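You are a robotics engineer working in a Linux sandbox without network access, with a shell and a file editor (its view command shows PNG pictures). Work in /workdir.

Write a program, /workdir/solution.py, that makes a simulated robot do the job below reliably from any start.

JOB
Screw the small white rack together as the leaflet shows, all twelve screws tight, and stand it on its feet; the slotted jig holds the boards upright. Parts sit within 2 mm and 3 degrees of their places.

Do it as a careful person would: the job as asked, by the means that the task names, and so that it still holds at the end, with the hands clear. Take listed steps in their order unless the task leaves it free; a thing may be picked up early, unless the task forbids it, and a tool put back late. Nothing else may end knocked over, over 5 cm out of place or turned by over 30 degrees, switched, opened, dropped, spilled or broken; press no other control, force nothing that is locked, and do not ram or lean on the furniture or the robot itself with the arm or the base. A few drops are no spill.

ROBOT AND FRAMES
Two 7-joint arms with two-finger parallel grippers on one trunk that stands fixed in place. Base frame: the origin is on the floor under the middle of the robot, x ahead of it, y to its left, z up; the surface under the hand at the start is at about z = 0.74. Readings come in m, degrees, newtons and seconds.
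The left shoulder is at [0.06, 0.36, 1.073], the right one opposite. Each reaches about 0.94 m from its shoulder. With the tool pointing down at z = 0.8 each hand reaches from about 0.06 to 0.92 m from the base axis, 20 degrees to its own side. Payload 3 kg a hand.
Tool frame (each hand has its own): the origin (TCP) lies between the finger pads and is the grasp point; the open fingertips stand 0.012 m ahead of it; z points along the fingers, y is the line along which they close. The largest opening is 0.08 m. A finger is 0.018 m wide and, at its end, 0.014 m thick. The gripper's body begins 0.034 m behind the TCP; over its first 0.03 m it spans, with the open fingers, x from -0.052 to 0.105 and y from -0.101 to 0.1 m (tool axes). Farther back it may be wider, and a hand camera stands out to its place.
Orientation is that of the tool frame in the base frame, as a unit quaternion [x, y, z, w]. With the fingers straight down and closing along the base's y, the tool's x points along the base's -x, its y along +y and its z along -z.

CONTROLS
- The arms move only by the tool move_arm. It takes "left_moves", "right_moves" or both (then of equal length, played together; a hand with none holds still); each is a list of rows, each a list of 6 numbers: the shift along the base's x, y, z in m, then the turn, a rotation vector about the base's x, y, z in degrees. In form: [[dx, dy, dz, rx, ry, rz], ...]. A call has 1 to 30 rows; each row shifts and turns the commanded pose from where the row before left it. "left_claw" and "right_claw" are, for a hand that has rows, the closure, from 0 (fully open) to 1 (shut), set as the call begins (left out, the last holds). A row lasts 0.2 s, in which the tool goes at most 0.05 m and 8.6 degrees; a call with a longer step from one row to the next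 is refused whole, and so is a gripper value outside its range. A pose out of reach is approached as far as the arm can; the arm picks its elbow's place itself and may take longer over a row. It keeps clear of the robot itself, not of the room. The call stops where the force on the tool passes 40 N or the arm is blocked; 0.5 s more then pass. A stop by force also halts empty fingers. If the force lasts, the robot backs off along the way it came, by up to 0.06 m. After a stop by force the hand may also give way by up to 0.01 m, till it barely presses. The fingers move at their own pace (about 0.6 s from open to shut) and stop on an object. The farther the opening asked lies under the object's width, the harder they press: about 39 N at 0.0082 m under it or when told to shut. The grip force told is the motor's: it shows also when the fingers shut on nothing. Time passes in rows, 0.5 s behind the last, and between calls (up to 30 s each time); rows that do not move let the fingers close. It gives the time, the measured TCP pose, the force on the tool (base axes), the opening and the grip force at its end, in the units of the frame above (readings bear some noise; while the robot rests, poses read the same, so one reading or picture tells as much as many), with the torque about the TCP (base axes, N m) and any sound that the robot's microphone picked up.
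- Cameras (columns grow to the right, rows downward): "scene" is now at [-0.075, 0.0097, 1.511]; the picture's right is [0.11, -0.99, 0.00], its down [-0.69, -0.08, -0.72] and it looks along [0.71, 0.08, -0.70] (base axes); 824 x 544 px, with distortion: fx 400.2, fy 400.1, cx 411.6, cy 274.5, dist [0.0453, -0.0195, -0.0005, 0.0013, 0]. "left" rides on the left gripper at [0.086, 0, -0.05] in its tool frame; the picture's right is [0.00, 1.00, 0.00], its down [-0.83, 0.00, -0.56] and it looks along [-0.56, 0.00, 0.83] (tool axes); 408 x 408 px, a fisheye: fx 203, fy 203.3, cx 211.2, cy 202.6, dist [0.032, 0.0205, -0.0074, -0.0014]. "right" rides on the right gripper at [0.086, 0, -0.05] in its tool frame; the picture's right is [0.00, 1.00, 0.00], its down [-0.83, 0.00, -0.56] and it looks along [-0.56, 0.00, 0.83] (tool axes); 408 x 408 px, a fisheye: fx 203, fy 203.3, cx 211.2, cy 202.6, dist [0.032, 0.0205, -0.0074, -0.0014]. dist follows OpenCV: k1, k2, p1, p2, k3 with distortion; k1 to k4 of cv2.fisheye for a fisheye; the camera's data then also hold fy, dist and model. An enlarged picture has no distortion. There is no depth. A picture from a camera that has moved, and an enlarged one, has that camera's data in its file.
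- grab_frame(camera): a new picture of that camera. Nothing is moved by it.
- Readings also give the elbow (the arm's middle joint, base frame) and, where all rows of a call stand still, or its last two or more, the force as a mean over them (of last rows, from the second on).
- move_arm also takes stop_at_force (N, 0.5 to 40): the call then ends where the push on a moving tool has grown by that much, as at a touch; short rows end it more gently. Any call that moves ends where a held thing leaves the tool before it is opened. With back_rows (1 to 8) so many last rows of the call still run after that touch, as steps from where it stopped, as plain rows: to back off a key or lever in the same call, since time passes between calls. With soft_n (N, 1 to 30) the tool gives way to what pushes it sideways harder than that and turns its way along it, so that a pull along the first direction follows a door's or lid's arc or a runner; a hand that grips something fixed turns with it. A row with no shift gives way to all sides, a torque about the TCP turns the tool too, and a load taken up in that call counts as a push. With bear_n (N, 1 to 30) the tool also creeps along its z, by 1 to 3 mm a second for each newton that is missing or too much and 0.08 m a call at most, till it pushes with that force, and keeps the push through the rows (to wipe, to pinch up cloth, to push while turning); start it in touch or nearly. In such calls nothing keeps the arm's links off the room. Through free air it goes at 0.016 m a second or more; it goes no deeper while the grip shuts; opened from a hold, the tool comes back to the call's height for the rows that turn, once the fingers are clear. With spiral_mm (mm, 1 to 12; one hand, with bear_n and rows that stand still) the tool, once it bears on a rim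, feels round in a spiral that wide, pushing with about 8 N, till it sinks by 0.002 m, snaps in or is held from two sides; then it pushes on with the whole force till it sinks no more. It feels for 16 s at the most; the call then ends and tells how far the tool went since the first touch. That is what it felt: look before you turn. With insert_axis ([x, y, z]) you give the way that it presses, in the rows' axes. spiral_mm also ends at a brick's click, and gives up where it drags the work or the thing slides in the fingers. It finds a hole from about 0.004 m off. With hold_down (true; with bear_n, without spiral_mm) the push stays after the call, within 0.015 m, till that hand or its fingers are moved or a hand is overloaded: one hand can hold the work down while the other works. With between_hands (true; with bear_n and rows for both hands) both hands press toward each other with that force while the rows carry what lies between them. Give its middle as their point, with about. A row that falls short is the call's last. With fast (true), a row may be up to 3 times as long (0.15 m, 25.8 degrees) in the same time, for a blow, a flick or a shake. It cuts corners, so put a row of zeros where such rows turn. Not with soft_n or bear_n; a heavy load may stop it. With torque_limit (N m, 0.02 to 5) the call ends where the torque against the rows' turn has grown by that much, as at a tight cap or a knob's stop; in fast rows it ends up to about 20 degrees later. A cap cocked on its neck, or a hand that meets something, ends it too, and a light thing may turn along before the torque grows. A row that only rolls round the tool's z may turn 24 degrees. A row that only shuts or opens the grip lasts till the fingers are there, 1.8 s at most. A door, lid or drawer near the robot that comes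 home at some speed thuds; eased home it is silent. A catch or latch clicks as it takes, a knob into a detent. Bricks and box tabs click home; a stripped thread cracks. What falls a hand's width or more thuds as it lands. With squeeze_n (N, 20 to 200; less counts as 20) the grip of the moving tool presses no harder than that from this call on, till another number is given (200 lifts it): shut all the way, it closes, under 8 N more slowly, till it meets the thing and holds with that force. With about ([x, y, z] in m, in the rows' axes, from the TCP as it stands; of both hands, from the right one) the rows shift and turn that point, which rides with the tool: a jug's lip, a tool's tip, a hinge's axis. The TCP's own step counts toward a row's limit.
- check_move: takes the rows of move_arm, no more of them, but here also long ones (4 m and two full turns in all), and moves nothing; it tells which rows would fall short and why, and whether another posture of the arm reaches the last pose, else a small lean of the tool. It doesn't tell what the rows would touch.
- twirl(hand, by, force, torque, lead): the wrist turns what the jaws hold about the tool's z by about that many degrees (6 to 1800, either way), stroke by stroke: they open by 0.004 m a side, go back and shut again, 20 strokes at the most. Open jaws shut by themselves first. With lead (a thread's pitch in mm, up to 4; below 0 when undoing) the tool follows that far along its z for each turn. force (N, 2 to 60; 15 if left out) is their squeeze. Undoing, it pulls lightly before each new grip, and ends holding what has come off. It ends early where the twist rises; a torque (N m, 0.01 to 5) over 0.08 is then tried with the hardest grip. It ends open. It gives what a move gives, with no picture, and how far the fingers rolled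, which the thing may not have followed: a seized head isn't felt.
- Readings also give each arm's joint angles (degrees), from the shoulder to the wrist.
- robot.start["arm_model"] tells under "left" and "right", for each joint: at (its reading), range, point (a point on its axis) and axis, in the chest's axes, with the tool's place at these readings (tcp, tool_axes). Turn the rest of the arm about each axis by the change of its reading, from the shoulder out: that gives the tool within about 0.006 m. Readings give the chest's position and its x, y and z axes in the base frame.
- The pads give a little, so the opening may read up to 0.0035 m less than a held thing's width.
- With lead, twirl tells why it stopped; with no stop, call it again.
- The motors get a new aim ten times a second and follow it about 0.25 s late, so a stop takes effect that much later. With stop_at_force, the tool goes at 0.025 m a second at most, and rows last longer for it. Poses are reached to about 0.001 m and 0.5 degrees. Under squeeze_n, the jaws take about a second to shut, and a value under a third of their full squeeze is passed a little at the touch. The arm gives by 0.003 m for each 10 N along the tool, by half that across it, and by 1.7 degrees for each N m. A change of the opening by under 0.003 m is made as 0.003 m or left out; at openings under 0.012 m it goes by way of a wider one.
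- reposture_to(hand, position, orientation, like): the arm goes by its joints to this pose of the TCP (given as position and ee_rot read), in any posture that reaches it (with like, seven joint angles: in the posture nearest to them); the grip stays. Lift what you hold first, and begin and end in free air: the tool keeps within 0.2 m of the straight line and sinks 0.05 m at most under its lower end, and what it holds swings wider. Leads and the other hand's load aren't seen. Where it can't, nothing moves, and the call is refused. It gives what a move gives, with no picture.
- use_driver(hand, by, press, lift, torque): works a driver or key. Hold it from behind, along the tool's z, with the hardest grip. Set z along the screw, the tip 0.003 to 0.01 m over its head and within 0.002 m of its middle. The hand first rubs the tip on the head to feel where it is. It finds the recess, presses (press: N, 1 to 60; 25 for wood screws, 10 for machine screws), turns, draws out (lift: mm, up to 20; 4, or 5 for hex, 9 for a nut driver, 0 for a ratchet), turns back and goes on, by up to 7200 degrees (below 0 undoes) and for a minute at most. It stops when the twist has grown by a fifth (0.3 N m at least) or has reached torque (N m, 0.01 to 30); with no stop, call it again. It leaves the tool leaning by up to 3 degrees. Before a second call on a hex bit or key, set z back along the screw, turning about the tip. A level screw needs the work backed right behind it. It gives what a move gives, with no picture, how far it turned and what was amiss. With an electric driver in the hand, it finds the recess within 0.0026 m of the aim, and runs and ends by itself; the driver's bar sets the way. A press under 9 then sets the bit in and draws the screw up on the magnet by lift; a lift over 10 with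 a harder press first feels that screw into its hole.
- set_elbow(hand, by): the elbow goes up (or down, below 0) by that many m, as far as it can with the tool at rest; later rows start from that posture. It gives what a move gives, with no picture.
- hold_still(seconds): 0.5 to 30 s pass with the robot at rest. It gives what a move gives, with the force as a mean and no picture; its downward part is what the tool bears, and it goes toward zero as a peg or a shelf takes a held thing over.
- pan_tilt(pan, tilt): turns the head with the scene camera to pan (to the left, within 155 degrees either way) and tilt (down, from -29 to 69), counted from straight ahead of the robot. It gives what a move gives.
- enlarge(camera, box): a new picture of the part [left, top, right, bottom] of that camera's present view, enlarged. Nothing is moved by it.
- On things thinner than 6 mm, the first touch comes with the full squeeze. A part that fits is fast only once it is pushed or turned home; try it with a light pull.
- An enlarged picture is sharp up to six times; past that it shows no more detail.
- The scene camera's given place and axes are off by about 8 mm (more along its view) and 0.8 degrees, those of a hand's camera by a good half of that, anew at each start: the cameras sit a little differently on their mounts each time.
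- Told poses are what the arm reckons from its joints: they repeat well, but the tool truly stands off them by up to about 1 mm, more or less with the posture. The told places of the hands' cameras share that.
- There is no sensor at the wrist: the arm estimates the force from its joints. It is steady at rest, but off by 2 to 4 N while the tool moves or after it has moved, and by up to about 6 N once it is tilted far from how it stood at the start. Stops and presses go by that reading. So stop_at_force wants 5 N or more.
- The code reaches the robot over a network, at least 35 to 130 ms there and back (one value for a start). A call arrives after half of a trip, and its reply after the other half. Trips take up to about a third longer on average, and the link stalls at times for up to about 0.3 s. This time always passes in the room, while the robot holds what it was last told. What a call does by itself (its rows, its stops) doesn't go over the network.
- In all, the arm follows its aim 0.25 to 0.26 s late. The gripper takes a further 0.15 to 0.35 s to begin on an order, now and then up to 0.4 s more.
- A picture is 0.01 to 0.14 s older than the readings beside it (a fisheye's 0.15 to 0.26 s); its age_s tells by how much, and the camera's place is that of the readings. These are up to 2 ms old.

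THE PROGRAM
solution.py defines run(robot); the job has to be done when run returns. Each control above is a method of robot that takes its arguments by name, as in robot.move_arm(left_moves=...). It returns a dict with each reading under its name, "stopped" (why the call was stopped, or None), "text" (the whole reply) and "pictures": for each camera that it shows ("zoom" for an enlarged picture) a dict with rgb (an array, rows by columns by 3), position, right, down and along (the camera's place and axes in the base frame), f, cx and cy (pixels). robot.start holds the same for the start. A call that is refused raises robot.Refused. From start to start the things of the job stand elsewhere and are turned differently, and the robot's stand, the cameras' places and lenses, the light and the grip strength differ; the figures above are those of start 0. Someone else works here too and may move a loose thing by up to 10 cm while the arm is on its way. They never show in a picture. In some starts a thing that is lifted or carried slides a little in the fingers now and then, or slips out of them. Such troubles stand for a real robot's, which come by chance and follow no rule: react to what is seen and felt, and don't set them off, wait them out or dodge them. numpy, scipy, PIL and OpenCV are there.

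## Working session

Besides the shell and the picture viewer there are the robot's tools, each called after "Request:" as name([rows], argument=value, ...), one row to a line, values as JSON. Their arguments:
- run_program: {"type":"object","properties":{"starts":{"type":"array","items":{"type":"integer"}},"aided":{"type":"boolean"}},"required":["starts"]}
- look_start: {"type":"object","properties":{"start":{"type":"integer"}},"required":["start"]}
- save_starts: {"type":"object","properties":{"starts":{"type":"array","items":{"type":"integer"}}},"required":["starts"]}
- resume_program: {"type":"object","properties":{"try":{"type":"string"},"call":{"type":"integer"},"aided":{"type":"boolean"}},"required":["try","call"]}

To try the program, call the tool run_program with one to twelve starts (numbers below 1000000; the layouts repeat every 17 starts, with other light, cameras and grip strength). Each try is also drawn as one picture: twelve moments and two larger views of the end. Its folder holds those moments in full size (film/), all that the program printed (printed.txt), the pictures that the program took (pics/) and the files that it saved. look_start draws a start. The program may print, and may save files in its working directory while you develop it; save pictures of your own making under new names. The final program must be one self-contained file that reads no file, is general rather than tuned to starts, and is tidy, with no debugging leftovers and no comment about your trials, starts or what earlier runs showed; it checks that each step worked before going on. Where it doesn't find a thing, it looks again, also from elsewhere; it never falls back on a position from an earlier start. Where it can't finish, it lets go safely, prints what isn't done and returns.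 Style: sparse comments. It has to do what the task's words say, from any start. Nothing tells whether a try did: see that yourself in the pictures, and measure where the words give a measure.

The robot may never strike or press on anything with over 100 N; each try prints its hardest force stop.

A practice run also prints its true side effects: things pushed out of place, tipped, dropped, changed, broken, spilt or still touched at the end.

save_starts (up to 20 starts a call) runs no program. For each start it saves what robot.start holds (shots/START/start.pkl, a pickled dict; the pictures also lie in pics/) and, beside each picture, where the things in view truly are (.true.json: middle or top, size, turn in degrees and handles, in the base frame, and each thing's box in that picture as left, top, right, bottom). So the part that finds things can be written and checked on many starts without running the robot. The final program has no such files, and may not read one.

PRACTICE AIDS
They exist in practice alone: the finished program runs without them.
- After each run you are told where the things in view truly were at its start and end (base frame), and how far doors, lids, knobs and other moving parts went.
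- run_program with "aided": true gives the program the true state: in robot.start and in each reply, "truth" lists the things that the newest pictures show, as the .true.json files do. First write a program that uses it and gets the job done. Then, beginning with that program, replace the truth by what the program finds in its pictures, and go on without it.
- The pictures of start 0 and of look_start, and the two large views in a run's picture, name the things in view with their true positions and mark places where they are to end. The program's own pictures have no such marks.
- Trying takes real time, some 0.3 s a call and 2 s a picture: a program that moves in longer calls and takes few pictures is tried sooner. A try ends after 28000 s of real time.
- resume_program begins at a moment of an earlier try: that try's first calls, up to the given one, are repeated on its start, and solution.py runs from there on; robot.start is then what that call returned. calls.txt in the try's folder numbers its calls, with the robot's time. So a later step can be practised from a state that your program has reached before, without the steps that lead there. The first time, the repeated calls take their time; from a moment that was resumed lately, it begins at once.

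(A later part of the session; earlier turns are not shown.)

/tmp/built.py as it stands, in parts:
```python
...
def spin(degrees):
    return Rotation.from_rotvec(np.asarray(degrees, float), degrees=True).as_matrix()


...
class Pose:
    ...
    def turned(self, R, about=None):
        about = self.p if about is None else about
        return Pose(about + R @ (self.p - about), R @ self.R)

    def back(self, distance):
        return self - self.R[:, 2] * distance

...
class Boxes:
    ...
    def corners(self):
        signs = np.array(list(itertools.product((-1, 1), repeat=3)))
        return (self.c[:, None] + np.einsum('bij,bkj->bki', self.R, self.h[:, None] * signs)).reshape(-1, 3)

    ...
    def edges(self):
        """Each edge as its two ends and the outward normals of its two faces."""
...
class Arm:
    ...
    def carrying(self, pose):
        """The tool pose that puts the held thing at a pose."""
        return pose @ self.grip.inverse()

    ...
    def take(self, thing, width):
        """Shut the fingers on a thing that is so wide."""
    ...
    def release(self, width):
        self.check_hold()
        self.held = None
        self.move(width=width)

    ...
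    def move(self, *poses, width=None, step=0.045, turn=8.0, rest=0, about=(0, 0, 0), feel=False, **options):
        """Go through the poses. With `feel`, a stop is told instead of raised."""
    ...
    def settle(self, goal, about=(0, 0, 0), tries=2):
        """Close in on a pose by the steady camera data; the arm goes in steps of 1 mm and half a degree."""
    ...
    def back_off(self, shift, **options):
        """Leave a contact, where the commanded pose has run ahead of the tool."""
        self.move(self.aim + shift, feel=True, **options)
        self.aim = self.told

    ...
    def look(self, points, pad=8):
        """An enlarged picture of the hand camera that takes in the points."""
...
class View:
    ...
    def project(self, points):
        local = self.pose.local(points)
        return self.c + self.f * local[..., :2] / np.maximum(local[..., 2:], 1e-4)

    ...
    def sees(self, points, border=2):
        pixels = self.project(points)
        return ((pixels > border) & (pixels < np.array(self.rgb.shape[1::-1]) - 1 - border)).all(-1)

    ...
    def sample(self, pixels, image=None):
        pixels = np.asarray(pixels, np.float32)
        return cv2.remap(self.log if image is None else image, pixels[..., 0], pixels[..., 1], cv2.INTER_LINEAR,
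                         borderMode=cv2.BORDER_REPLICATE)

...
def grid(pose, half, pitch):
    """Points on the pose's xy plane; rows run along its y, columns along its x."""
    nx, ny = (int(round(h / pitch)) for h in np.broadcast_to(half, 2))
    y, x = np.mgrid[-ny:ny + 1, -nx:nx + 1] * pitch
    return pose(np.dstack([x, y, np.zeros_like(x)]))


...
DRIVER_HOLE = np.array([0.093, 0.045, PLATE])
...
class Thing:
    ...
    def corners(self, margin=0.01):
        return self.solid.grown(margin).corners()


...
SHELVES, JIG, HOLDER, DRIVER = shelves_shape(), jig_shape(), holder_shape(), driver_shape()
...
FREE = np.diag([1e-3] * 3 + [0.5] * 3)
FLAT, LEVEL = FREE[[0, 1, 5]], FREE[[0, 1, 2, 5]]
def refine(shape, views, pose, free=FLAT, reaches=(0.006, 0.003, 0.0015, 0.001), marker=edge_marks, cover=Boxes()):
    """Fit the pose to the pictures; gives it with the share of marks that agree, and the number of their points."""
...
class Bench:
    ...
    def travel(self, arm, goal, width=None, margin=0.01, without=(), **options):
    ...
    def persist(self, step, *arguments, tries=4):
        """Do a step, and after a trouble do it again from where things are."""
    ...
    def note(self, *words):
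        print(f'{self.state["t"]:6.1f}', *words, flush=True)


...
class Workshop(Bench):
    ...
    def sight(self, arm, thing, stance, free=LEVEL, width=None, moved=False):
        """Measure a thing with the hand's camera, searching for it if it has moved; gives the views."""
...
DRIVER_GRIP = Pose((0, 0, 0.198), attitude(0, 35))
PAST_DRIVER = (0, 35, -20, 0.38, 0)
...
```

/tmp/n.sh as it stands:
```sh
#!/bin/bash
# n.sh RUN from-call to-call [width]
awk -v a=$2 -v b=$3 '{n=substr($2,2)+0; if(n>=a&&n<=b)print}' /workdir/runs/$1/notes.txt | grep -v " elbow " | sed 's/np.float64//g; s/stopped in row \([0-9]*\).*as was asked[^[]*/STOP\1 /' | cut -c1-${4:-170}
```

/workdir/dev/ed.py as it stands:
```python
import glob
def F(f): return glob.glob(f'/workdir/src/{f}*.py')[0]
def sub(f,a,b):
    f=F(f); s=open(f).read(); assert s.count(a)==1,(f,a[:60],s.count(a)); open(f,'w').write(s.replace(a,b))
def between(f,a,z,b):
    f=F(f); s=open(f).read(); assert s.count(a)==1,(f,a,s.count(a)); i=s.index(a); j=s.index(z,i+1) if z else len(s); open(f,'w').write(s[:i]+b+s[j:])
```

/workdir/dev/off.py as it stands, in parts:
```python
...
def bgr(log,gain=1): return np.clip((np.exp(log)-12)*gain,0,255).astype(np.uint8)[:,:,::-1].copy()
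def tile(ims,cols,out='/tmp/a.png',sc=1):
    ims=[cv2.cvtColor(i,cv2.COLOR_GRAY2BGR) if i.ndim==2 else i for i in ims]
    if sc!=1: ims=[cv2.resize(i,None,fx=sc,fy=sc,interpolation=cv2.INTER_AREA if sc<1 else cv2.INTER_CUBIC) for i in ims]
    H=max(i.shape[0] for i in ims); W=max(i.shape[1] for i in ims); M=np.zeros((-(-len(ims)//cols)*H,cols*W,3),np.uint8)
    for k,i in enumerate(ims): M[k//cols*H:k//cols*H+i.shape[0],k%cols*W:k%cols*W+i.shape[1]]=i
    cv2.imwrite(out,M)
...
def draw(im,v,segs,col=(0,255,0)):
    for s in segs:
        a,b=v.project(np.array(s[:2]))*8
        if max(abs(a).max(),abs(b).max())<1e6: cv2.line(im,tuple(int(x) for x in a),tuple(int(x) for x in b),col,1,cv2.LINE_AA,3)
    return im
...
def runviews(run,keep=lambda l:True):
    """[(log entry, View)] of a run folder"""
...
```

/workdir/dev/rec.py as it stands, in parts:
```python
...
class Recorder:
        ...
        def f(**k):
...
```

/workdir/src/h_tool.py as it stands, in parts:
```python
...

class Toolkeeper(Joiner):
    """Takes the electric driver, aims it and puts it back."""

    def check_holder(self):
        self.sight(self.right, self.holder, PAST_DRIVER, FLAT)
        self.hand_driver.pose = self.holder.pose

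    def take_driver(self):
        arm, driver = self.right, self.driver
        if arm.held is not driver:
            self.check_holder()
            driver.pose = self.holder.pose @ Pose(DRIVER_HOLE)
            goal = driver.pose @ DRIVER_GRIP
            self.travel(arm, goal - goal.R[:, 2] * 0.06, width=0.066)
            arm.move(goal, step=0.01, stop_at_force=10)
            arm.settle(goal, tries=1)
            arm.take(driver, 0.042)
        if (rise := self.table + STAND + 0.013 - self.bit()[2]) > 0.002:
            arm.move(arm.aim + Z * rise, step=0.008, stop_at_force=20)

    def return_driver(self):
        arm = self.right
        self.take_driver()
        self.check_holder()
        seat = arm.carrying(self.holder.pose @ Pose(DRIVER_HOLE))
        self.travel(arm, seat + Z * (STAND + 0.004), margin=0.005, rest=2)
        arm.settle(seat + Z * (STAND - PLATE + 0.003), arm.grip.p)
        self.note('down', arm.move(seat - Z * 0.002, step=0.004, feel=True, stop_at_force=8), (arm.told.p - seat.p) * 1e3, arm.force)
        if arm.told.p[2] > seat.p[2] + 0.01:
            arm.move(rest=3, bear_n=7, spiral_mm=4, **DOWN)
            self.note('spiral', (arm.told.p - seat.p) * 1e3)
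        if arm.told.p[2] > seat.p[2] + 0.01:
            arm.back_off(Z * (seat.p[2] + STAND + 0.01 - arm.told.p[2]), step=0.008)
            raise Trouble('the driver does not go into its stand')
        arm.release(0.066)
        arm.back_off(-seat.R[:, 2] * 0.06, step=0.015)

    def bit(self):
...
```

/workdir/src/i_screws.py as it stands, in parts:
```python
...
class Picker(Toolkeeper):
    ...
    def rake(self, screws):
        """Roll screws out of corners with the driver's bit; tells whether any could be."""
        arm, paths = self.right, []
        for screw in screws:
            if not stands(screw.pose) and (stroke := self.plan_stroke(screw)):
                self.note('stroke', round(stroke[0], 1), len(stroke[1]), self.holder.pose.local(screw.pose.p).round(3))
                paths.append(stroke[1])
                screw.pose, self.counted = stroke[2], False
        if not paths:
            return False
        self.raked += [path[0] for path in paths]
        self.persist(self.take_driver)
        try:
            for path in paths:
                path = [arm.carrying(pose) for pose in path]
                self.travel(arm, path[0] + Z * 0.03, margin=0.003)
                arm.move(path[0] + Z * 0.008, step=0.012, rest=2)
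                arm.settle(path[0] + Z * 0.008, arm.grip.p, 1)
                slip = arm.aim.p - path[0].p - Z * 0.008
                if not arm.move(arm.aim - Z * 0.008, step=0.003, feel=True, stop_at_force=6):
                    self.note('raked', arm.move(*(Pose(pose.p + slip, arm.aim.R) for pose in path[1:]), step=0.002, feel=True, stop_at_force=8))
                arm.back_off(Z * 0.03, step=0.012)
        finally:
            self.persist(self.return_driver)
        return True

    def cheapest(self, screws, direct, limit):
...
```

```bash
cd /workdir; sed -n 95,195p src/e_find.py
```

```text
            ways.append(np.tile(unit(b - a), (count, 1)))
    return trace(view, pose, np.vstack(points), np.vstack(ways), reach, shape.solid.at(pose) + cover) if points else None


def trace(view, pose, points, ways, reach, cover, dark=False):
    """Find the edges that run along `ways` beside the points; with `dark`, those that are dark on one given side."""
    keep = view.sees(pose(points), 5) & ~cover.hide(view.pose.p, pose(points))
    if not keep.any():
        return None
    points, ways = points[keep], ways[keep]
    pixels, scale = view.project(pose(points)), view.scale(pose(points))
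    along = unit(view.project(pose(points + ways * 1e-3)) - pixels)
    across = along[:, ::-1] * [-1, 1]
    span = np.maximum(reach * scale, 2.5)
    offsets = np.linspace(-1.25, 1.25, 41) * span[:, None]
    line = pixels[:, None] + offsets[..., None] * across[:, None]
    half = np.maximum(span / 16, 0.8)[:, None, None] * across[:, None]
    slope = sum(view.sample(line + side + half) - view.sample(line + side - half)
                for side in (along[:, None] * k for k in (-2, -1, 0, 1, 2))) / 5
    slope = np.maximum(slope.mean(2), 0) if dark else np.linalg.norm(slope, axis=2)
    peak = 1 + (slope * np.exp(-0.7 * (offsets / span[:, None]) ** 2))[:, 1:-1].argmax(1)
    rows = np.arange(len(peak))
    left, top, right = (slope[rows, peak + k] for k in (-1, 0, 1))
    shift = offsets[rows, peak] + span / 16 * np.clip((right - left) / (4 * top - 2 * left - 2 * right + 1e-9), -1, 1)
    weight = np.clip(top / 0.2, 0, 1) * (top > 0.05)
    return points, pixels + shift[:, None] * across, across / scale[:, None], weight


def find_hole(view, pose, radius, reach):
    """The pixel of the middle of a dark disc near the origin of a pose, on its xy plane, or None."""
    pitch = radius / 8
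    points = grid(pose, reach + 2 * radius, pitch)
    if not view.sees(pose(np.array([[1, 0, 0], [-1, 0, 0], [0, 1, 0], [0, -1, 0]]) * radius * 1.3)).all():
        return None
    plan = view.plan(points).mean(2)
    y, x = np.mgrid[-14:15, -14:15]
    distance = np.hypot(x, y)
    inner, outer = distance < 7.5, (distance > 9) & (distance < 13)
    match = cv2.matchTemplate(plan, np.float32(outer / outer.sum() - inner / inner.sum()), cv2.TM_CCORR)
    _, contrast, _, place = cv2.minMaxLoc(match)
    if contrast < 0.3:
        return None
    middle = np.array(place) + 14.0
    light = np.exp(plan)
    angles = np.linspace(0, 2 * np.pi, 40, endpoint=False)
    spokes, radii = np.c_[np.cos(angles), np.sin(angles)], np.linspace(4, 12, 33)
    for _ in range(2):
        profile = view.sample(middle + spokes[:, None] * radii[:, None], light)
        slope = np.maximum(np.diff(profile, axis=1), 0) ** 2 + 1e-9
        rim = slope @ (radii[1:] + radii[:-1]) / 2 / slope.sum(1)
        circle = least_squares(lambda v: spokes @ v[:2] + v[2] - rim, [0, 0, 8], loss='cauchy', f_scale=0.3)
        middle = middle + circle.x[:2]
    if abs(circle.x[2] - 8) > 2 or np.median(abs(circle.fun)) > 0.6:
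        return None
    return view.project(pose([*((middle - (np.array(plan.shape) - 1) / 2) * pitch), 0]))


def hole_marks(view, shape, pose, reach, cover=Boxes()):
    """Like edge_marks, two marks for each hole that shows."""
    marks = []
    for hole in shape.holes[~cover.hide(view.pose.p, pose(shape.holes))]:
        pixel = find_hole(view, pose @ Pose(hole), shape.radius, reach)
        if pixel is not None:
            marks += [(hole, pixel, axis / view.scale(pose(hole)), 1.0) for axis in np.eye(2)]
    return tuple(map(np.array, zip(*marks))) if marks else None


def misfit(view, marks, pose):
    points, pixels, across, _ = marks
    return ((view.project(pose(points)) - pixels) * across).sum(1)


def freedom(pose, shifts=(), turns=()):
    """Unit steps of a pose along and about directions of the base frame."""
    return np.array([np.r_[way @ pose.R * 1e-3, 0, 0, 0] for way in shifts]
                    + [np.r_[0, 0, 0, way @ pose.R * 0.5] for way in turns])


FREE = np.diag([1e-3] * 3 + [0.5] * 3)
FLAT, LEVEL = FREE[[0, 1, 5]], FREE[[0, 1, 2, 5]]


def refine(shape, views, pose, free=FLAT, reaches=(0.006, 0.003, 0.0015, 0.001), marker=edge_marks, cover=Boxes()):
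    """Fit the pose to the pictures; gives it with the share of marks that agree, and the number of their points."""
    share, agreed = 0.0, 0
    for reach in reaches:
        seen = [(view, marks) for view in views if (marks := marker(view, shape, pose, reach, cover))]
        if not seen:
            return pose, 0.0, 0
        weight = np.concatenate([marks[3] for _, marks in seen])

        def errors(change):
            moved = pose.nudged(change @ free)
            return np.r_[np.concatenate([misfit(view, marks, moved) for view, marks in seen]) * weight / reach,
                         change * 2e-5 / reach]

        fit = least_squares(errors, np.zeros(len(free)), loss='cauchy', f_scale=0.25, max_nfev=12)
        pose = pose.nudged(fit.x @ free)
        good = (weight > 0) & (abs(fit.fun[:len(weight)]) < 0.5 * weight)
        share, agreed = good.mean(), len(np.unique(np.vstack([marks[0] for _, marks in seen])[good], axis=0))
    return pose, share, agreed
```

```bash
cd /workdir; cat > /tmp/d4.py <<'E'
exec(open('/workdir/dev/off.py').read())
ims=[]
def turn_of(view,seat):
    fits=[refine(DRIVER,[view],seat.turned(spin(Z*t)),FREE[3:],(0.008,0.004,0.0025)) for t in (0,-18,18,-36,36)]
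    pose,share,count=max(fits,key=lambda f:f[1])
    def red(p):
        r,g,b=view.sample(view.project(p(np.array([[(-0.03,y,0.108) for y in (-0.002,0,0.002)]])))).mean((0,1)); return r-g-2*abs(g-b)
    c=[pose@Pose(R=spin(Z*k)) for k in (0,90,-90)]
    return pose,share,[round(float(red(p)),2) for p in c]
for run in sorted(glob.glob('runs/051_*')):
    ns=[int(x.split()[1][1:]) for x in open(run+'/notes.txt') if 'edges holder' in x and int(x.split()[4])<260]
    out=[]
    for l,v in runviews(run,lambda l:l['n'] in ns and l['cam']=='right'):
        T=[t for t in l['truth'] or [] if t['name']=='electric cross screwdriver' and 'size' in t]
        D=[Pose(p,R) for nm,p,R in l['things'] if nm=='driver'][0]
        if D.p[2]>0.76: continue
        H=[Pose(p,R) for nm,p,R in l['things'] if nm=='holder'][0]; seat=H@Pose(DRIVER_HOLE)
        pose,share,reds=turn_of(v,seat)
        out.append(f"{l['n']}: {pose.yaw:.0f}/{T[0]['yaw']+90 if T else 99:.0f} s{share:.2f} {reds}")
        if len(ims)<12 and (len(out)==1 or abs(pose.yaw)>10):
            im=draw(np.ascontiguousarray(v.rgb[:,:,::-1]),v,pose(DRIVER.edges[:,:2])); ims.append(im[150:,150:])
    print(run[-2:],' | '.join(out[:4]+out[-1:]))
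tile(ims,4)
E
python3 /tmp/d4.py
```

```text
68 217: 8/0 s0.79 [0.07, -0.47, -0.46] | 644: 8/0 s0.76 [-0.04, -0.45, -0.46] | 1109: 9/99 s0.80 [-0.04, -0.42, -0.46] | 1395: 8/-1 s0.83 [-0.0, -0.43, -0.46] | 1586: 8/0 s0.79 [0.05, -0.45, -0.47]
69 393: 9/2 s0.80 [0.11, -0.42, -0.42] | 760: 8/2 s0.81 [0.21, -0.46, -0.43] | 1218: 8/1 s0.80 [0.06, -0.44, -0.44] | 1322: 7/2 s0.79 [0.36, -0.47, -0.42] | 1322: 7/2 s0.79 [0.36, -0.47, -0.42]
70 236: 8/0 s0.78 [0.25, -0.3, -0.27] | 628: 8/0 s0.70 [0.17, -0.25, -0.25] | 1109: 8/99 s0.66 [0.27, -0.27, -0.23] | 1109: 8/99 s0.66 [0.27, -0.27, -0.23]
71 209: 5/0 s0.75 [0.49, -0.34, -0.32] | 288: 8/0 s0.78 [0.25, -0.34, -0.32] | 662: 7/1 s0.76 [0.33, -0.32, -0.33] | 1017: 8/99 s0.78 [0.22, -0.31, -0.34] | 1206: 16/99 s0.73 [0.82, -0.32, -0.32]
72 595: 9/0 s0.78 [-0.08, -0.34, -0.38] | 1039: 9/99 s0.81 [-0.0, -0.33, -0.36] | 1039: 9/99 s0.81 [-0.0, -0.33, -0.36]
73 332: 5/1 s0.83 [0.36, -0.35, -0.36] | 435: 8/1 s0.81 [0.28, -0.34, -0.34] | 491: 8/1 s0.83 [0.34, -0.37, -0.35] | 544: 8/1 s0.83 [0.23, -0.34, -0.32] | 1822: 8/0 s0.81 [0.13, -0.34, -0.32]
74 393: 9/1 s0.75 [0.19, -0.28, -0.31] | 870: 8/1 s0.75 [0.08, -0.28, -0.33] | 1358: 8/0 s0.67 [0.44, -0.27, -0.31] | 1358: 8/0 s0.67 [0.44, -0.27, -0.31]
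75 242: 6/0 s0.80 [0.2, -0.37, -0.36] | 605: 7/0 s0.77 [0.35, -0.36, -0.35] | 605: 7/0 s0.77 [0.35, -0.36, -0.35]
76 204: 8/0 s0.83 [0.15, -0.33, -0.42] | 639: 11/14 s0.76 [0.71, -0.35, -0.38] | 650: 10/13 s0.71 [0.71, -0.34, -0.4] | 660: 16/12 s0.56 [0.66, -0.37, -0.4] | 1258: 10/0 s0.77 [0.1, -0.36, -0.41]
77 215: 8/1 s0.81 [0.06, -0.41, -0.41] | 619: 9/0 s0.73 [-0.07, -0.41, -0.41] | 1066: 9/1 s0.71 [0.03, -0.42, -0.41] | 1066: 9/1 s0.71 [0.03, -0.42, -0.41]
78 255: 7/0 s0.77 [0.26, -0.3, -0.34] | 684: 9/0 s0.78 [0.07, -0.3, -0.34] | 1108: 9/0 s0.75 [0.12, -0.31, -0.34] | 1108: 9/0 s0.75 [0.12, -0.31, -0.34]
79 333: 6/0 s0.80 [0.24, -0.38, -0.4] | 407: 7/0 s0.79 [0.08, -0.38, -0.38] | 932: 9/0 s0.79 [0.07, -0.39, -0.4] | 1467: 8/-1 s0.80 [0.1, -0.38, -0.39] | 1771: 8/-2 s0.81 [-0.04, -0.37, -0.41]
```

View /tmp/a.png

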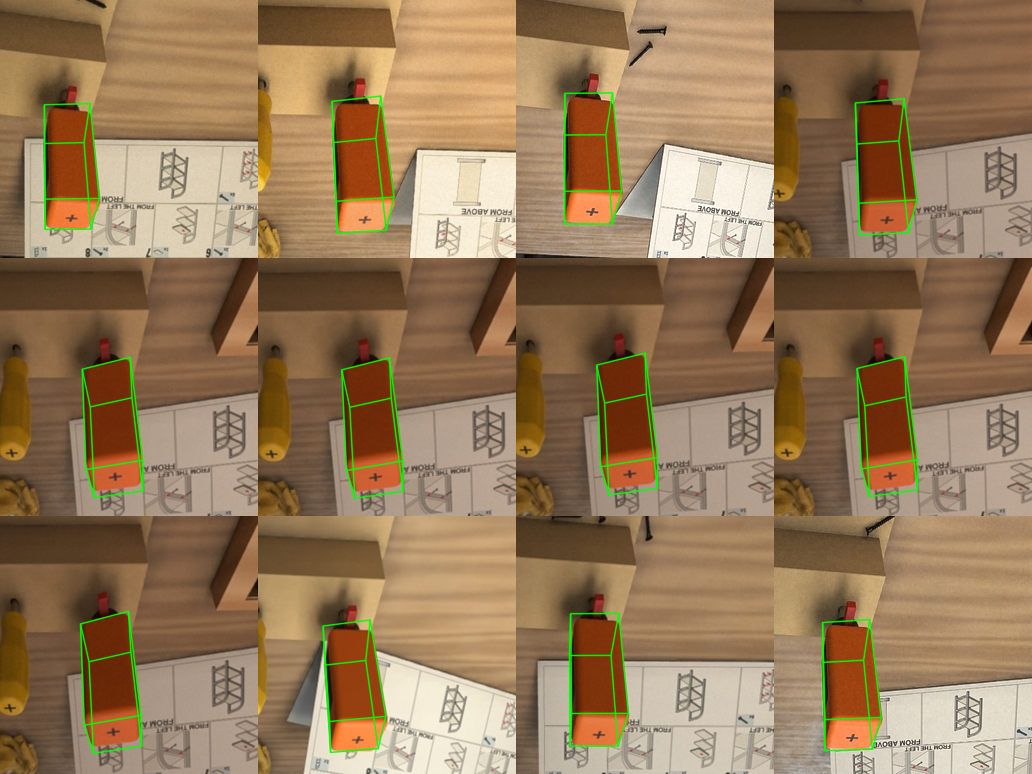

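```bash
cd /workdir; cat > /tmp/d5.py <<'E'
exec(open('/workdir/dev/off.py').read())
def driver_turn(view, seat, pitch=0.0005):
    plan = view.plan(grid(seat @ Pose(Z * 0.22), 0.022, pitch))[..., 0]
    spots = np.dstack(np.mgrid[-18:19, -18:19][::-1]) * pitch
    fits = []
    for turn in range(-44, 46, 2):
        near, far = np.sort(abs(spots @ spin(Z * turn)[:2, :2])).transpose(2, 0, 1)
        cross = np.float32(np.clip((0.0012 - near) / pitch, 0, 1) * (far < 0.007))
        fits.append((cv2.matchTemplate(-plan, cross, cv2.TM_CCOEFF_NORMED).max(), turn))
    match, turn = max(fits)
    def redness(turn):
        red, green, blue = view.sample(view.project(grid(seat @ Pose(R=spin(Z * turn)) @ Pose((-0.029, 0, 0.106)), 0.005, 0.001))).T
        return np.percentile(red - green - 2 * abs(green - blue), 80)
    return turn, match, [round(float(redness(turn+k)),1) for k in (0,90,-90,180)]
ims=[]
def show(run,ns,far=False):
    out=[]
    for l,v in runviews(run,lambda l:l['n'] in ns and l['cam']=='right'):
        T=[t for t in l['truth'] or [] if t['name']=='electric cross screwdriver' and 'size' in t]
        D=[Pose(p,R) for nm,p,R in l['things'] if nm=='driver'][0]
        if D.p[2]>0.76: continue
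        H=[Pose(p,R) for nm,p,R in l['things'] if nm=='holder'][0]; seat=H@Pose(DRIVER_HOLE)
        if not v.sees(seat(Z*0.22),20): continue
        t,m,reds=driver_turn(v,seat)
        out.append(f"{l['n']}: {t+seat.yaw:.0f}/{T[0]['yaw']+90 if T else 99:.0f} m{m:.2f} {reds}")
        if len(out)==1 or abs(t)>10: ims.append(bgr(v.plan(grid(seat@Pose(Z*0.22),0.035,0.0004))))
    print(run[-2:],' | '.join(out[:2]+out[-2:]))
for run in sorted(glob.glob('runs/051_*')):
    show(run,[int(x.split()[1][1:]) for x in open(run+'/notes.txt') if 'edges holder' in x and int(x.split()[4])<260])
show('runs/050_start51',range(830,1500))
tile(ims[:28],7)
E
python3 /tmp/d5.py
```

```text
68 217: 0/0 m0.77 [0.7, -0.4, -0.4, -1.4] | 644: 0/0 m0.76 [0.7, -0.4, -0.4, -1.3] | 1395: -1/-1 m0.75 [0.7, -0.4, -0.4, -1.3] | 1586: -1/0 m0.76 [0.6, -0.4, -0.4, -1.4]
69 393: 2/2 m0.78 [0.7, -0.4, -0.4, -1.3] | 760: 2/2 m0.78 [0.7, -0.5, -0.4, -1.4] | 1218: 2/1 m0.78 [0.6, -0.4, -0.4, -1.4] | 1322: 2/2 m0.79 [0.7, -0.5, -0.4, -1.4]
70 236: 0/0 m0.80 [0.8, -0.3, -0.2, -1.2] | 628: -0/0 m0.79 [0.8, -0.3, -0.2, -1.1] | 628: -0/0 m0.79 [0.8, -0.3, -0.2, -1.1] | 1109: -0/99 m0.80 [0.8, -0.3, -0.2, -1.1]
71 209: 0/0 m0.76 [0.8, -0.3, -0.3, -1.2] | 288: 0/0 m0.78 [0.8, -0.3, -0.3, -1.1] | 1195: 12/99 m0.75 [0.8, -0.3, -0.3, -1.1] | 1206: 12/99 m0.75 [0.8, -0.3, -0.3, -1.1]
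72 595: 0/0 m0.76 [0.7, -0.3, -0.3, -1.2] | 1039: -0/99 m0.78 [0.8, -0.3, -0.3, -1.2] | 595: 0/0 m0.76 [0.7, -0.3, -0.3, -1.2] | 1039: -0/99 m0.78 [0.8, -0.3, -0.3, -1.2]
73 332: 1/1 m0.77 [0.8, -0.3, -0.3, -1.2] | 435: 1/1 m0.76 [0.8, -0.3, -0.3, -1.3] | 1729: -0/0 m0.76 [0.8, -0.3, -0.3, -1.3] | 1822: -0/0 m0.76 [0.8, -0.3, -0.3, -1.2]
74 393: 1/1 m0.79 [0.8, -0.3, -0.3, -1.1] | 870: 1/1 m0.80 [0.8, -0.3, -0.3, -1.1] | 870: 1/1 m0.80 [0.8, -0.3, -0.3, -1.1] | 1358: 1/0 m0.81 [0.8, -0.3, -0.3, -1.1]
75 242: 0/0 m0.75 [0.8, -0.4, -0.3, -1.2] | 605: -0/0 m0.75 [0.8, -0.4, -0.3, -1.2] | 242: 0/0 m0.75 [0.8, -0.4, -0.3, -1.2] | 605: -0/0 m0.75 [0.8, -0.4, -0.3, -1.2]
76 204: 0/0 m0.77 [0.8, -0.3, -0.4, -1.3] | 639: 14/14 m0.76 [0.8, -0.3, -0.4, -1.3] | 681: 8/8 m0.76 [0.8, -0.3, -0.4, -1.3] | 1258: -1/0 m0.76 [0.7, -0.3, -0.4, -1.3]
77 215: -0/1 m0.80 [0.8, -0.4, -0.4, -1.3] | 619: 1/0 m0.80 [0.7, -0.4, -0.4, -1.3] | 619: 1/0 m0.80 [0.7, -0.4, -0.4, -1.3] | 1066: 0/1 m0.80 [0.8, -0.4, -0.4, -1.3]
78 255: -0/0 m0.79 [0.8, -0.3, -0.3, -1.2] | 684: 0/0 m0.80 [0.8, -0.3, -0.3, -1.2] | 684: 0/0 m0.80 [0.8, -0.3, -0.3, -1.2] | 1108: 0/0 m0.80 [0.8, -0.3, -0.3, -1.2]
79 333: 0/0 m0.80 [0.8, -0.4, -0.4, -1.3] | 407: 0/0 m0.80 [0.7, -0.4, -0.4, -1.3] | 1639: -1/-1 m0.78 [0.7, -0.4, -0.4, -1.3] | 1771: -2/-2 m0.80 [0.7, -0.4, -0.4, -1.4]
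51 1020: -34/56 m0.78 [-0.4, 0.8, -0.3, -0.2] | 1079: -34/56 m0.79 [-0.4, 0.8, -0.3, -0.2] | 1079: -34/56 m0.79 [-0.4, 0.8, -0.3, -0.2] | 1189: -34/56 m0.79 [-0.4, 0.8, -0.3, -0.2]
```

View /tmp/a.png

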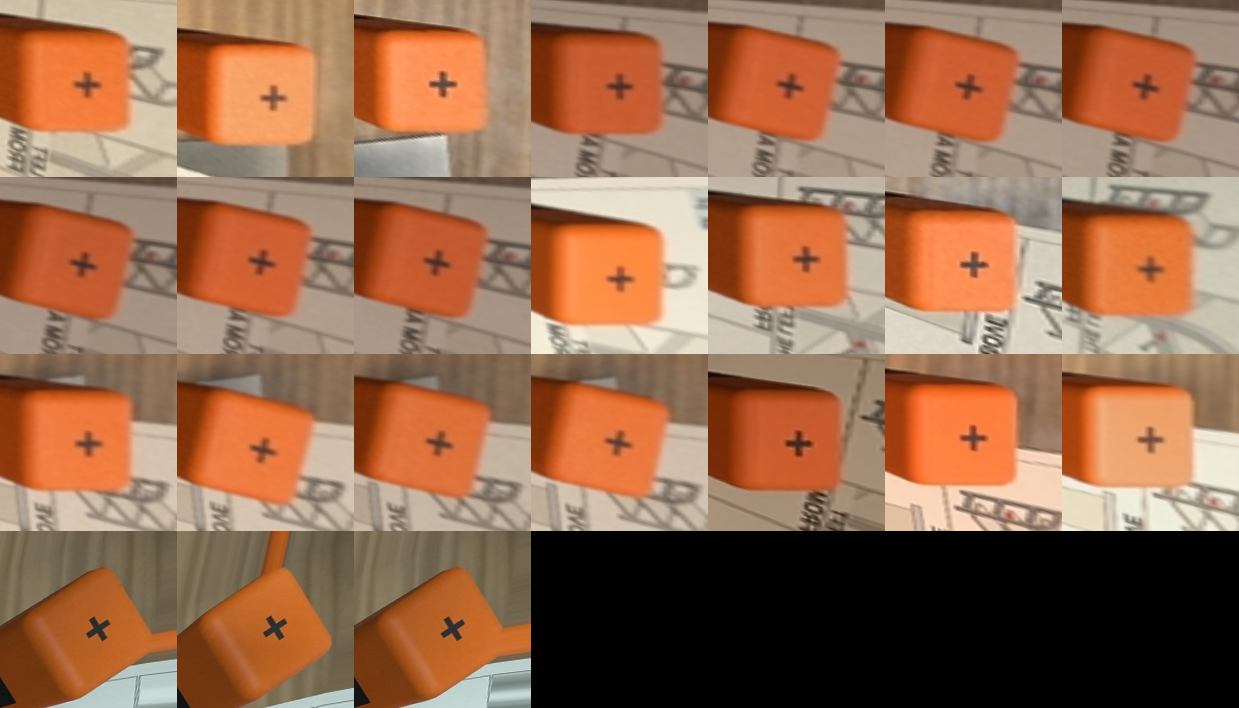

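```bash
cd /workdir; cat > /tmp/ed3.py <<'E'
exec(open('/workdir/dev/ed.py').read())
between('h_t','class Toolkeeper(Joiner):','        if (rise :=','''def driver_turn(view, seat, pitch=0.0005):
    """How far the driver is turned from its seat, by the cross on its top and its red way bar; 0 if they don't show."""
    plan = view.plan(grid(seat @ Pose(Z * 0.22), 0.022, pitch))[..., 0]
    spots = np.dstack(np.mgrid[-18:19, -18:19][::-1]) * pitch

    def match(turn):
        near, far = np.sort(abs(spots @ spin(Z * turn)[:2, :2])).transpose(2, 0, 1)
        cross = np.float32(np.clip((0.0012 - near) / pitch, 0, 1) * (far < 0.006))
        return cv2.matchTemplate(-plan, cross, cv2.TM_CCOEFF_NORMED).max()

    def redness(turn):
        bar = seat.turned(spin(Z * turn)) @ Pose((-0.029, 0, 0.106))
        red, green, blue = view.sample(view.project(grid(bar, 0.005, 0.001))).T
        return np.percentile(red - green - 2 * abs(green - blue), 80)

    square = max(range(-44, 46, 2), key=match)
    if match(square) < 0.65:
        return 0
    return next((turn for turn in square + np.array([0, 90, -90]) if redness(turn) > 0.3), square)


class Toolkeeper(Joiner):
    """Takes the electric driver, aims it and puts it back."""

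    def check_holder(self):
        """Measure the holder; gives the driver's seat in it."""
        self.sight(self.right, self.holder, PAST_DRIVER, FLAT)
        self.hand_driver.pose = self.holder.pose
        return self.holder.pose @ Pose(DRIVER_HOLE)

    def grip_driver(self):
        arm, goal = self.right, self.driver.pose @ DRIVER_GRIP
        self.travel(arm, goal - goal.R[:, 2] * 0.06, width=0.066)
        arm.move(goal, step=0.01, stop_at_force=10)
        arm.settle(goal, tries=1)
        arm.take(self.driver, 0.042)

    def leave_driver(self):
        self.right.release(0.066)
        self.right.back_off(-self.right.aim.R[:, 2] * 0.06, step=0.015)

    def square_driver(self):
        """Turn the driver back where it has spun in its stand; its handle is square, so any two faces serve."""
        arm, driver = self.right, self.driver
        for _ in range(4):
            driver.pose = seat = self.check_holder()
            turn = driver_turn(arm.look(driver.corners(0.02)), seat)
            self.note('driver turn', turn)
            if abs(turn) < 5:
                return
            start = (abs(turn) + 30) % 90 - 30
            driver.pose, end = (seat.turned(spin(Z * np.sign(turn) * angle)) for angle in (start, max(start - abs(turn), -45)))
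            self.grip_driver()
            arm.move(arm.carrying(end), turn=5, feel=True, stop_at_force=15)
            self.leave_driver()

    def take_driver(self):
        arm = self.right
        if arm.held is not self.driver:
            self.square_driver()
            self.grip_driver()
''')
sub('h_t','''        self.check_holder()
        seat = arm.carrying(self.holder.pose @ Pose(DRIVER_HOLE))
''','''        seat = arm.carrying(self.check_holder())
''')
sub('h_t','arm.move(seat - Z * 0.002, step=0.004','arm.move(seat - Z * 0.004, step=0.004')
sub('h_t','''        arm.release(0.066)
        arm.back_off(-seat.R[:, 2] * 0.06, step=0.015)
''','''        self.leave_driver()
''')
sub('j_d','''            self.persist(self.return_driver)
''','''            self.persist(self.return_driver)
            self.persist(self.square_driver)
''')
E
python3 /tmp/ed3.py; /tmp/n.sh 051_start73 1815 2070 150 | grep -v " bit \|holder\|edges"
```

```text
2672.2 #1816 in 13.545932420289786 0.013
2708.9 #1840 stud 0 [1.412  0.5465 0.    ] [ 0.679   1.4786 15.1948]
2713.0 #1843 seat [ 1.252  -0.0895 -1.7991] [-2.  -0.7  0.5]
2720.4 #1849 pressed [-0.0264  0.6536 10.2799] [-1.7 -2.2  7.8]
2727.6 #1851 run -2.49686840075547 [-3.5 -2.6 25. ] [0.22, -0.38, 0.71]
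2729.8 #1852 run -2.49686840075547 [-2.  -3.2 24.5] [0.17, -0.31, 0.67]
2736.4 #1859 stud 0 [-2.9913  1.173   0.    ] [ 0.1864  0.1291 -0.2431]
2747.4 #1869 stud 1 [-0.9844 -0.0664  0.    ] [-0.768   0.9856 12.664 ]
2752.8 #1874 seat [-0.2535 -0.4067 -2.0685] [-2.  -0.2  1.3]
2760.1 #1876 run -2.7732248251878255 [-2.2 -3.1 24.9] [0.0, -0.42, 0.83]
2762.3 #1877 run -2.773447878781754 [-3.2 -3.3 25.2] [-0.03, -0.22, 0.69]
2768.9 #1884 stud 1 [-0.0331  1.0639  0.    ] [ 0.1133 -0.0166 -0.039 ]
2779.9 #1894 stud 2 [-1.3718  0.7162  0.    ] [-1.4315  1.588  15.1439]
2784.0 #1897 seat [ 0.1555 -0.2079 -1.6336] [-2.5 -1.9  0.7]
2791.4 #1903 pressed [-0.0509 -0.0471 13.2165] [-2.9 -0.6  9.3]
2800.2 #1910 pressed [ 0.5296  1.5148 10.6616] [-0.6 -0.5  7.7]
2807.4 #1912 run 9.880062273937007 [-3.8 -1.8 25.3] [0.11, -0.29, 0.29]
2813.8 #1919 stud 2 [-1.0679  1.2551  0.    ] [ 1.6438  0.7758 12.6063]
2813.8 #1919 the screw does not go home; trying again
2824.5 #1929 stud 2 [-0.0164 -0.2636  0.    ] [ 1.6915  0.906  13.5159]
2828.6 #1932 seat [-0.5144  0.3889 -1.7464] [-1.9 -1.9  3.1]
2835.8 #1934 run 9.792838919503332 [-3.  -1.9 24.1] [0.13, -0.18, 0.16]
2842.0 #1941 stud 2 [-0.4485  0.7749  0.    ] [ 1.8088  0.8849 12.8745]
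2842.0 #1941 the screw does not go home; trying again
2852.4 #1951 stud 2 [ 0.2793 -0.3494  0.    ] [ 1.9096  0.9019 13.2116]
2859.0 #1957 seat [-0.5342 -0.1504 -0.7624] [-1.8 -0.5 -0.1]
2863.8 #1961 seat [-0.4307 -0.2206 -1.362 ] [-0.5 -0.4  2.5]
2871.1 #1968 seat [ 0.2495  0.6279 -1.8661] [-3.2 -1.1  1. ]
2878.3 #1970 run 9.382956962209143 [-3.3 -1.7 23.8] [0.0, 0.18, 0.22]
2884.7 #1977 stud 2 [-0.15    0.4587  0.    ] [ 1.8177  0.8084 12.9576]
2884.7 #1977 the screw does not go home; trying again
2895.6 #1987 stud 2 [ 0.0802 -0.2244  0.    ] [ 1.9082  0.844  13.2555]
2902.2 #1993 seat [-0.4345 -0.8327 -1.8328] [-1.8 -0.8  1.2]
2909.4 #1995 run 9.657521282937399 [-1.9 -0.4 24.2] [0.15, -0.67, 0.2]
2915.7 #2002 stud 2 [-0.5695  0.246   0.    ] [ 1.6698  1.1804 12.4712]
2915.7 #2002 the screw does not go home; trying again
2926.2 #2012 stud 2 [ 0.7095 -0.1826  0.    ] [ 1.7682  1.173  13.1931]
2931.6 #2017 seat [-0.6507 -0.4727 -1.4512] [-2.6 -1.1 -2.5]
2936.3 #2021 seat [-0.6012 -1.1821 -1.1782] [-1.3 -0.8  0. ]
2942.4 #2027 seat [-0.2205 -0.2292 -1.3746] [-2.4 -1.4  1.6]
2948.4 #2033 seat [-0.1322  0.2484 -1.0564] [-3.4 -2.4  2.5]
2954.5 #2039 seat [ 0.1548 -0.1558 -1.0251] [-2.7 -0.8  1.6]
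2966.4 #2051 stud 2 [-0.0737 -0.6892  0.    ] [ 1.8399  0.8182 14.1516]
2973.0 #2057 seat [ 0.0037  0.7877 -2.0157] [-2.4 -1.6  1.9]
2980.3 #2059 run 10.072047522865057 [-5.9 -2.4 25.6] [0.61, 0.09, 0.08]
2986.4 #2066 stud 2 [0.1139 0.7414 0.    ] [ 1.7743  1.2711 12.6541]
```

```bash
cd /workdir; grep -E "misses|holes at|aim " runs/051_start73/notes.txt | cut -c1-200;  /tmp/n.sh 051_start73 905 1230 130 | grep -v " bit \|holder\|edges\|spot\|width\|pinch\|cost\|pivot\| down \|laid"
```

```text
1102.5 #731 holes at [ 1.228   0.3194  0.9705 -0.3479  0.1732  0.7416 -0.139   0.1093 -0.6896  0.6129 -0.8503  0.0155]
1104.8 #735 aim (np.float64(0.875), 4) [-3.6843  0.5874  0.    ] 1.523821531443403
1133.4 #765 holes at [ 0.7058  0.326   0.7278 -0.167  -0.0574  0.2379 -0.1112 -0.0484 -0.475   0.3434 -0.5147  0.0981]
1133.4 #765 misses [-0.9297 -1.517  -0.8318  0.2707  2.2554 -1.6743  2.5215  0.1457  6.2008 -1.9613  6.4704 -0.0022]
1149.4 #787 holes at [ 0.5498  0.3886  0.5923 -0.1209 -0.0424  0.2976 -0.112  -0.0766 -0.572   0.4247 -0.6633  0.1205]
1149.4 #787 misses [ 1.4616 -0.4212  1.5896  0.4382  3.0293 -0.8302  3.254   0.0914  5.3642 -1.0888  5.6197  0.0083]
1165.3 #809 holes at [ 0.7265  0.3583  0.7096 -0.139  -0.0705  0.3676 -0.1539 -0.0802 -0.6379  0.5179 -0.7246  0.1422]
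1165.3 #809 misses [ 0.443  -1.0144  0.5551  0.44    3.0586 -1.1692  3.1829  0.2987  6.3736 -1.3421  6.5316  0.2835]
1792.0 #1259 holes at [ 1.1084 -0.1697  0.6507 -0.6269  0.6878 -0.0104  0.0051 -0.3255 -0.3782  0.0025 -0.9779 -0.5497]
1798.0 #1263 aim (np.float64(1.0), 2) [2.7712 0.1353 0.    ] 0.5263083571332317
1833.5 #1292 holes at [ 0.4087 -0.0789  0.4065 -0.3193  0.1053  0.1297  0.0719 -0.1442 -0.497   0.0484 -0.4382 -0.3587]
1833.5 #1292 misses [-0.5892 -2.3632 -0.8038 -2.1914 -1.1481 -2.2437 -1.1855 -1.8795 -1.5594 -1.7775 -1.701  -1.4026]
1859.1 #1316 holes at [ 0.3922 -0.0555  0.3388 -0.2641  0.1359  0.0612  0.0719 -0.2131 -0.5078  0.0752 -0.4987 -0.3327]
1859.1 #1316 misses [-1.7695 -0.2188 -2.0162 -0.1832 -2.3883 -0.0524 -2.4255  0.1963 -3.0463  0.3731 -3.1874  0.6135]
1885.1 #1341 holes at [ 0.2959 -0.0289  0.261  -0.1987  0.0647  0.0192  0.0221 -0.1614 -0.3109  0.091  -0.281  -0.2335]
1885.1 #1341 misses [-2.1935 -0.2491 -2.4789 -0.2148 -2.7792 -0.0576 -2.9101  0.1927 -3.53    0.6359 -3.7546  0.8776]
1302.6 #906 in 13.08726760780976 0.013
1337.3 #928 hole [0.5418 0.9874 0.4624] [ 0.1198 -0.0482  0.1493]
1337.3 #928 in hand 1.0 [-0.6528 -0.346  -0.7863] [ 0.4899 -2.7331  0.0196]
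1342.0 #933 in 13.344248240529932 0.013
1371.7 #952 hole [0.5725 0.7695 0.4424] [ 0.1688 -0.048   0.2378]
1371.7 #952 in hand 1.0 [ 0.4143  0.1103 -1.1758] [-8.6965 -6.7864  0.0093]
1375.3 #956 in 13.307056483341073 0.013
1412.3 #981 stud 0 [0.9763 1.3891 0.    ] [-0.5012 -1.4945 15.5514]
1417.7 #986 seat [-0.5196 -0.0465 -2.038 ] [-1.2 -0.6  2.1]
1425.1 #992 pressed [ 0.7312  0.558  13.429 ] [-0.6 -0.6  8.6]
1433.8 #999 pressed [-0.4058 -0.3222 13.3754] [-3.2  0.   8.8]
1442.4 #1006 pressed [ 2.0566  0.361  13.1385] [-1.5  0.8  9.8]
1451.1 #1013 pressed [ 0.3783  1.3097 13.5045] [-2.3  0.1  7. ]
1459.7 #1020 pressed [ 0.1469 -0.3766 13.4192] [-1.7  0.4  9.1]
1468.4 #1027 pressed [-2.3348  1.3805 13.4259] [-0.4 -1.3  7.4]
1477.0 #1034 pressed [ 2.1288 -2.0605  0.0959] [-2.4 -1.   2.3]
1484.2 #1036 run -0.19092830923717052 [-2.8 -1.1 25.1] [0.23, -0.63, 0.22]
1490.6 #1043 stud 0 [-0.0827  2.1171  0.    ] [ 0.3525  0.0003 12.6476]
1490.6 #1043 the screw does not go home; trying again
1501.2 #1053 stud 0 [0.0067 0.7728 0.    ] [ 0.3883 -0.0089 12.608 ]
1507.8 #1059 seat [-0.5345 -0.452  -2.0297] [-1.  -0.8  2.7]
1515.0 #1061 run -2.896328140110538 [-3.5 -3.5 25.1] [-0.33, -0.2, 0.7]
1517.2 #1062 run -2.8933038755881713 [-2.9 -4.3 25. ] [-0.45, -0.16, 0.69]
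1523.7 #1069 stud 0 [-0.0702 -2.0082  0.    ] [ 0.7775  0.5487 -2.007 ]
1534.3 #1079 stud 1 [-0.1107  0.6898  0.    ] [ 0.5481 -0.8487 12.8798]
1540.9 #1085 seat [-0.108   0.0003 -2.3421] [-1.6  0.   1.1]
1548.2 #1087 run -2.84486992295363 [-3.2 -2.3 24.9] [0.08, -0.16, 0.72]
1550.4 #1088 run -2.9365740720345146 [-3.3 -1.8 24.8] [-0.05, -0.11, 0.61]
1556.8 #1095 stud 1 [-0.144   0.2562  0.    ] [-0.0766 -0.1471  0.4214]
1568.0 #1105 stud 2 [ 2.7004 -1.4824  0.    ] [-0.334  -0.6099 12.8523]
1574.7 #1111 seat [-0.6001 -0.091  -2.248 ] [-2.8 -1.6  1.4]
1581.9 #1113 run -2.951214423647097 [-3.6 -3.5 23. ] [-0.04, -0.29, 0.59]
1584.1 #1114 run -3.1589939810868772 [-3.9 -2.7 25. ] [-0.22, -0.22, 0.83]
1590.5 #1121 stud 2 [1.8157 0.0371 0.    ] [ 0.049  -0.0648  0.1017]
1601.1 #1131 stud 3 [0.6391 1.2327 0.    ] [-0.7176 -0.2149 13.0007]
1608.0 #1137 seat [ 1.1424  0.178  -2.4429] [-2.  -0.8  3.1]
1615.2 #1139 run -2.8182649510740676 [-2.4 -2.9 24.5] [-0.02, -0.39, 0.86]
1617.4 #1140 run -3.0173847390339015 [-3.4 -2.1 25. ] [-0.18, -0.22, 0.73]
1623.9 #1147 stud 3 [0.6571 0.7285 0.    ] [ 0.0431 -0.0708  0.1257]
1635.0 #1157 stud 4 [ 3.4275 -1.3103  0.    ] [ 1.3166 -1.3896 15.1509]
1640.4 #1162 seat [-0.1007  0.7626 -1.8191] [-3.4 -0.9  1.9]
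1647.8 #1168 pressed [ 0.4353  1.9324 13.3154] [-2.9 -1.2  8.3]
1656.5 #1175 pressed [-1.3954  0.5    13.571 ] [-2.  -1.4  9. ]
1665.1 #1182 pressed [ 0.3239  2.6157 13.0909] [-4.8 -1.5 10.1]
1673.8 #1189 pressed [0.1972 0.2065 9.4665] [-1.  -1.6  7.2]
1681.0 #1191 run -2.395076365441784 [-2.8 -2.5 24.9] [0.23, -0.2, 0.67]
1688.9 #1198 stud 4 [ 1.8764 -0.6675  0.    ] [ 0.0901 -0.0441  0.0029]
1699.5 #1208 stud 5 [1.2679 1.5596 0.    ] [-0.3726  0.3833 12.7869]
1703.6 #1211 seat [-0.0492 -0.2256 -2.2863] [-3.6 -0.7  1.4]
1710.8 #1213 run -2.673717376052931 [-3.  -3.2 23.9] [0.17, -0.36, 0.87]
1713.0 #1214 run -2.673717376052931 [-4.  -3.  23.6] [0.01, -0.4, 0.94]
1719.4 #1221 stud 5 [0.244  0.9836 0.    ] [ 0.0195 -0.0818  0.156 ]
```

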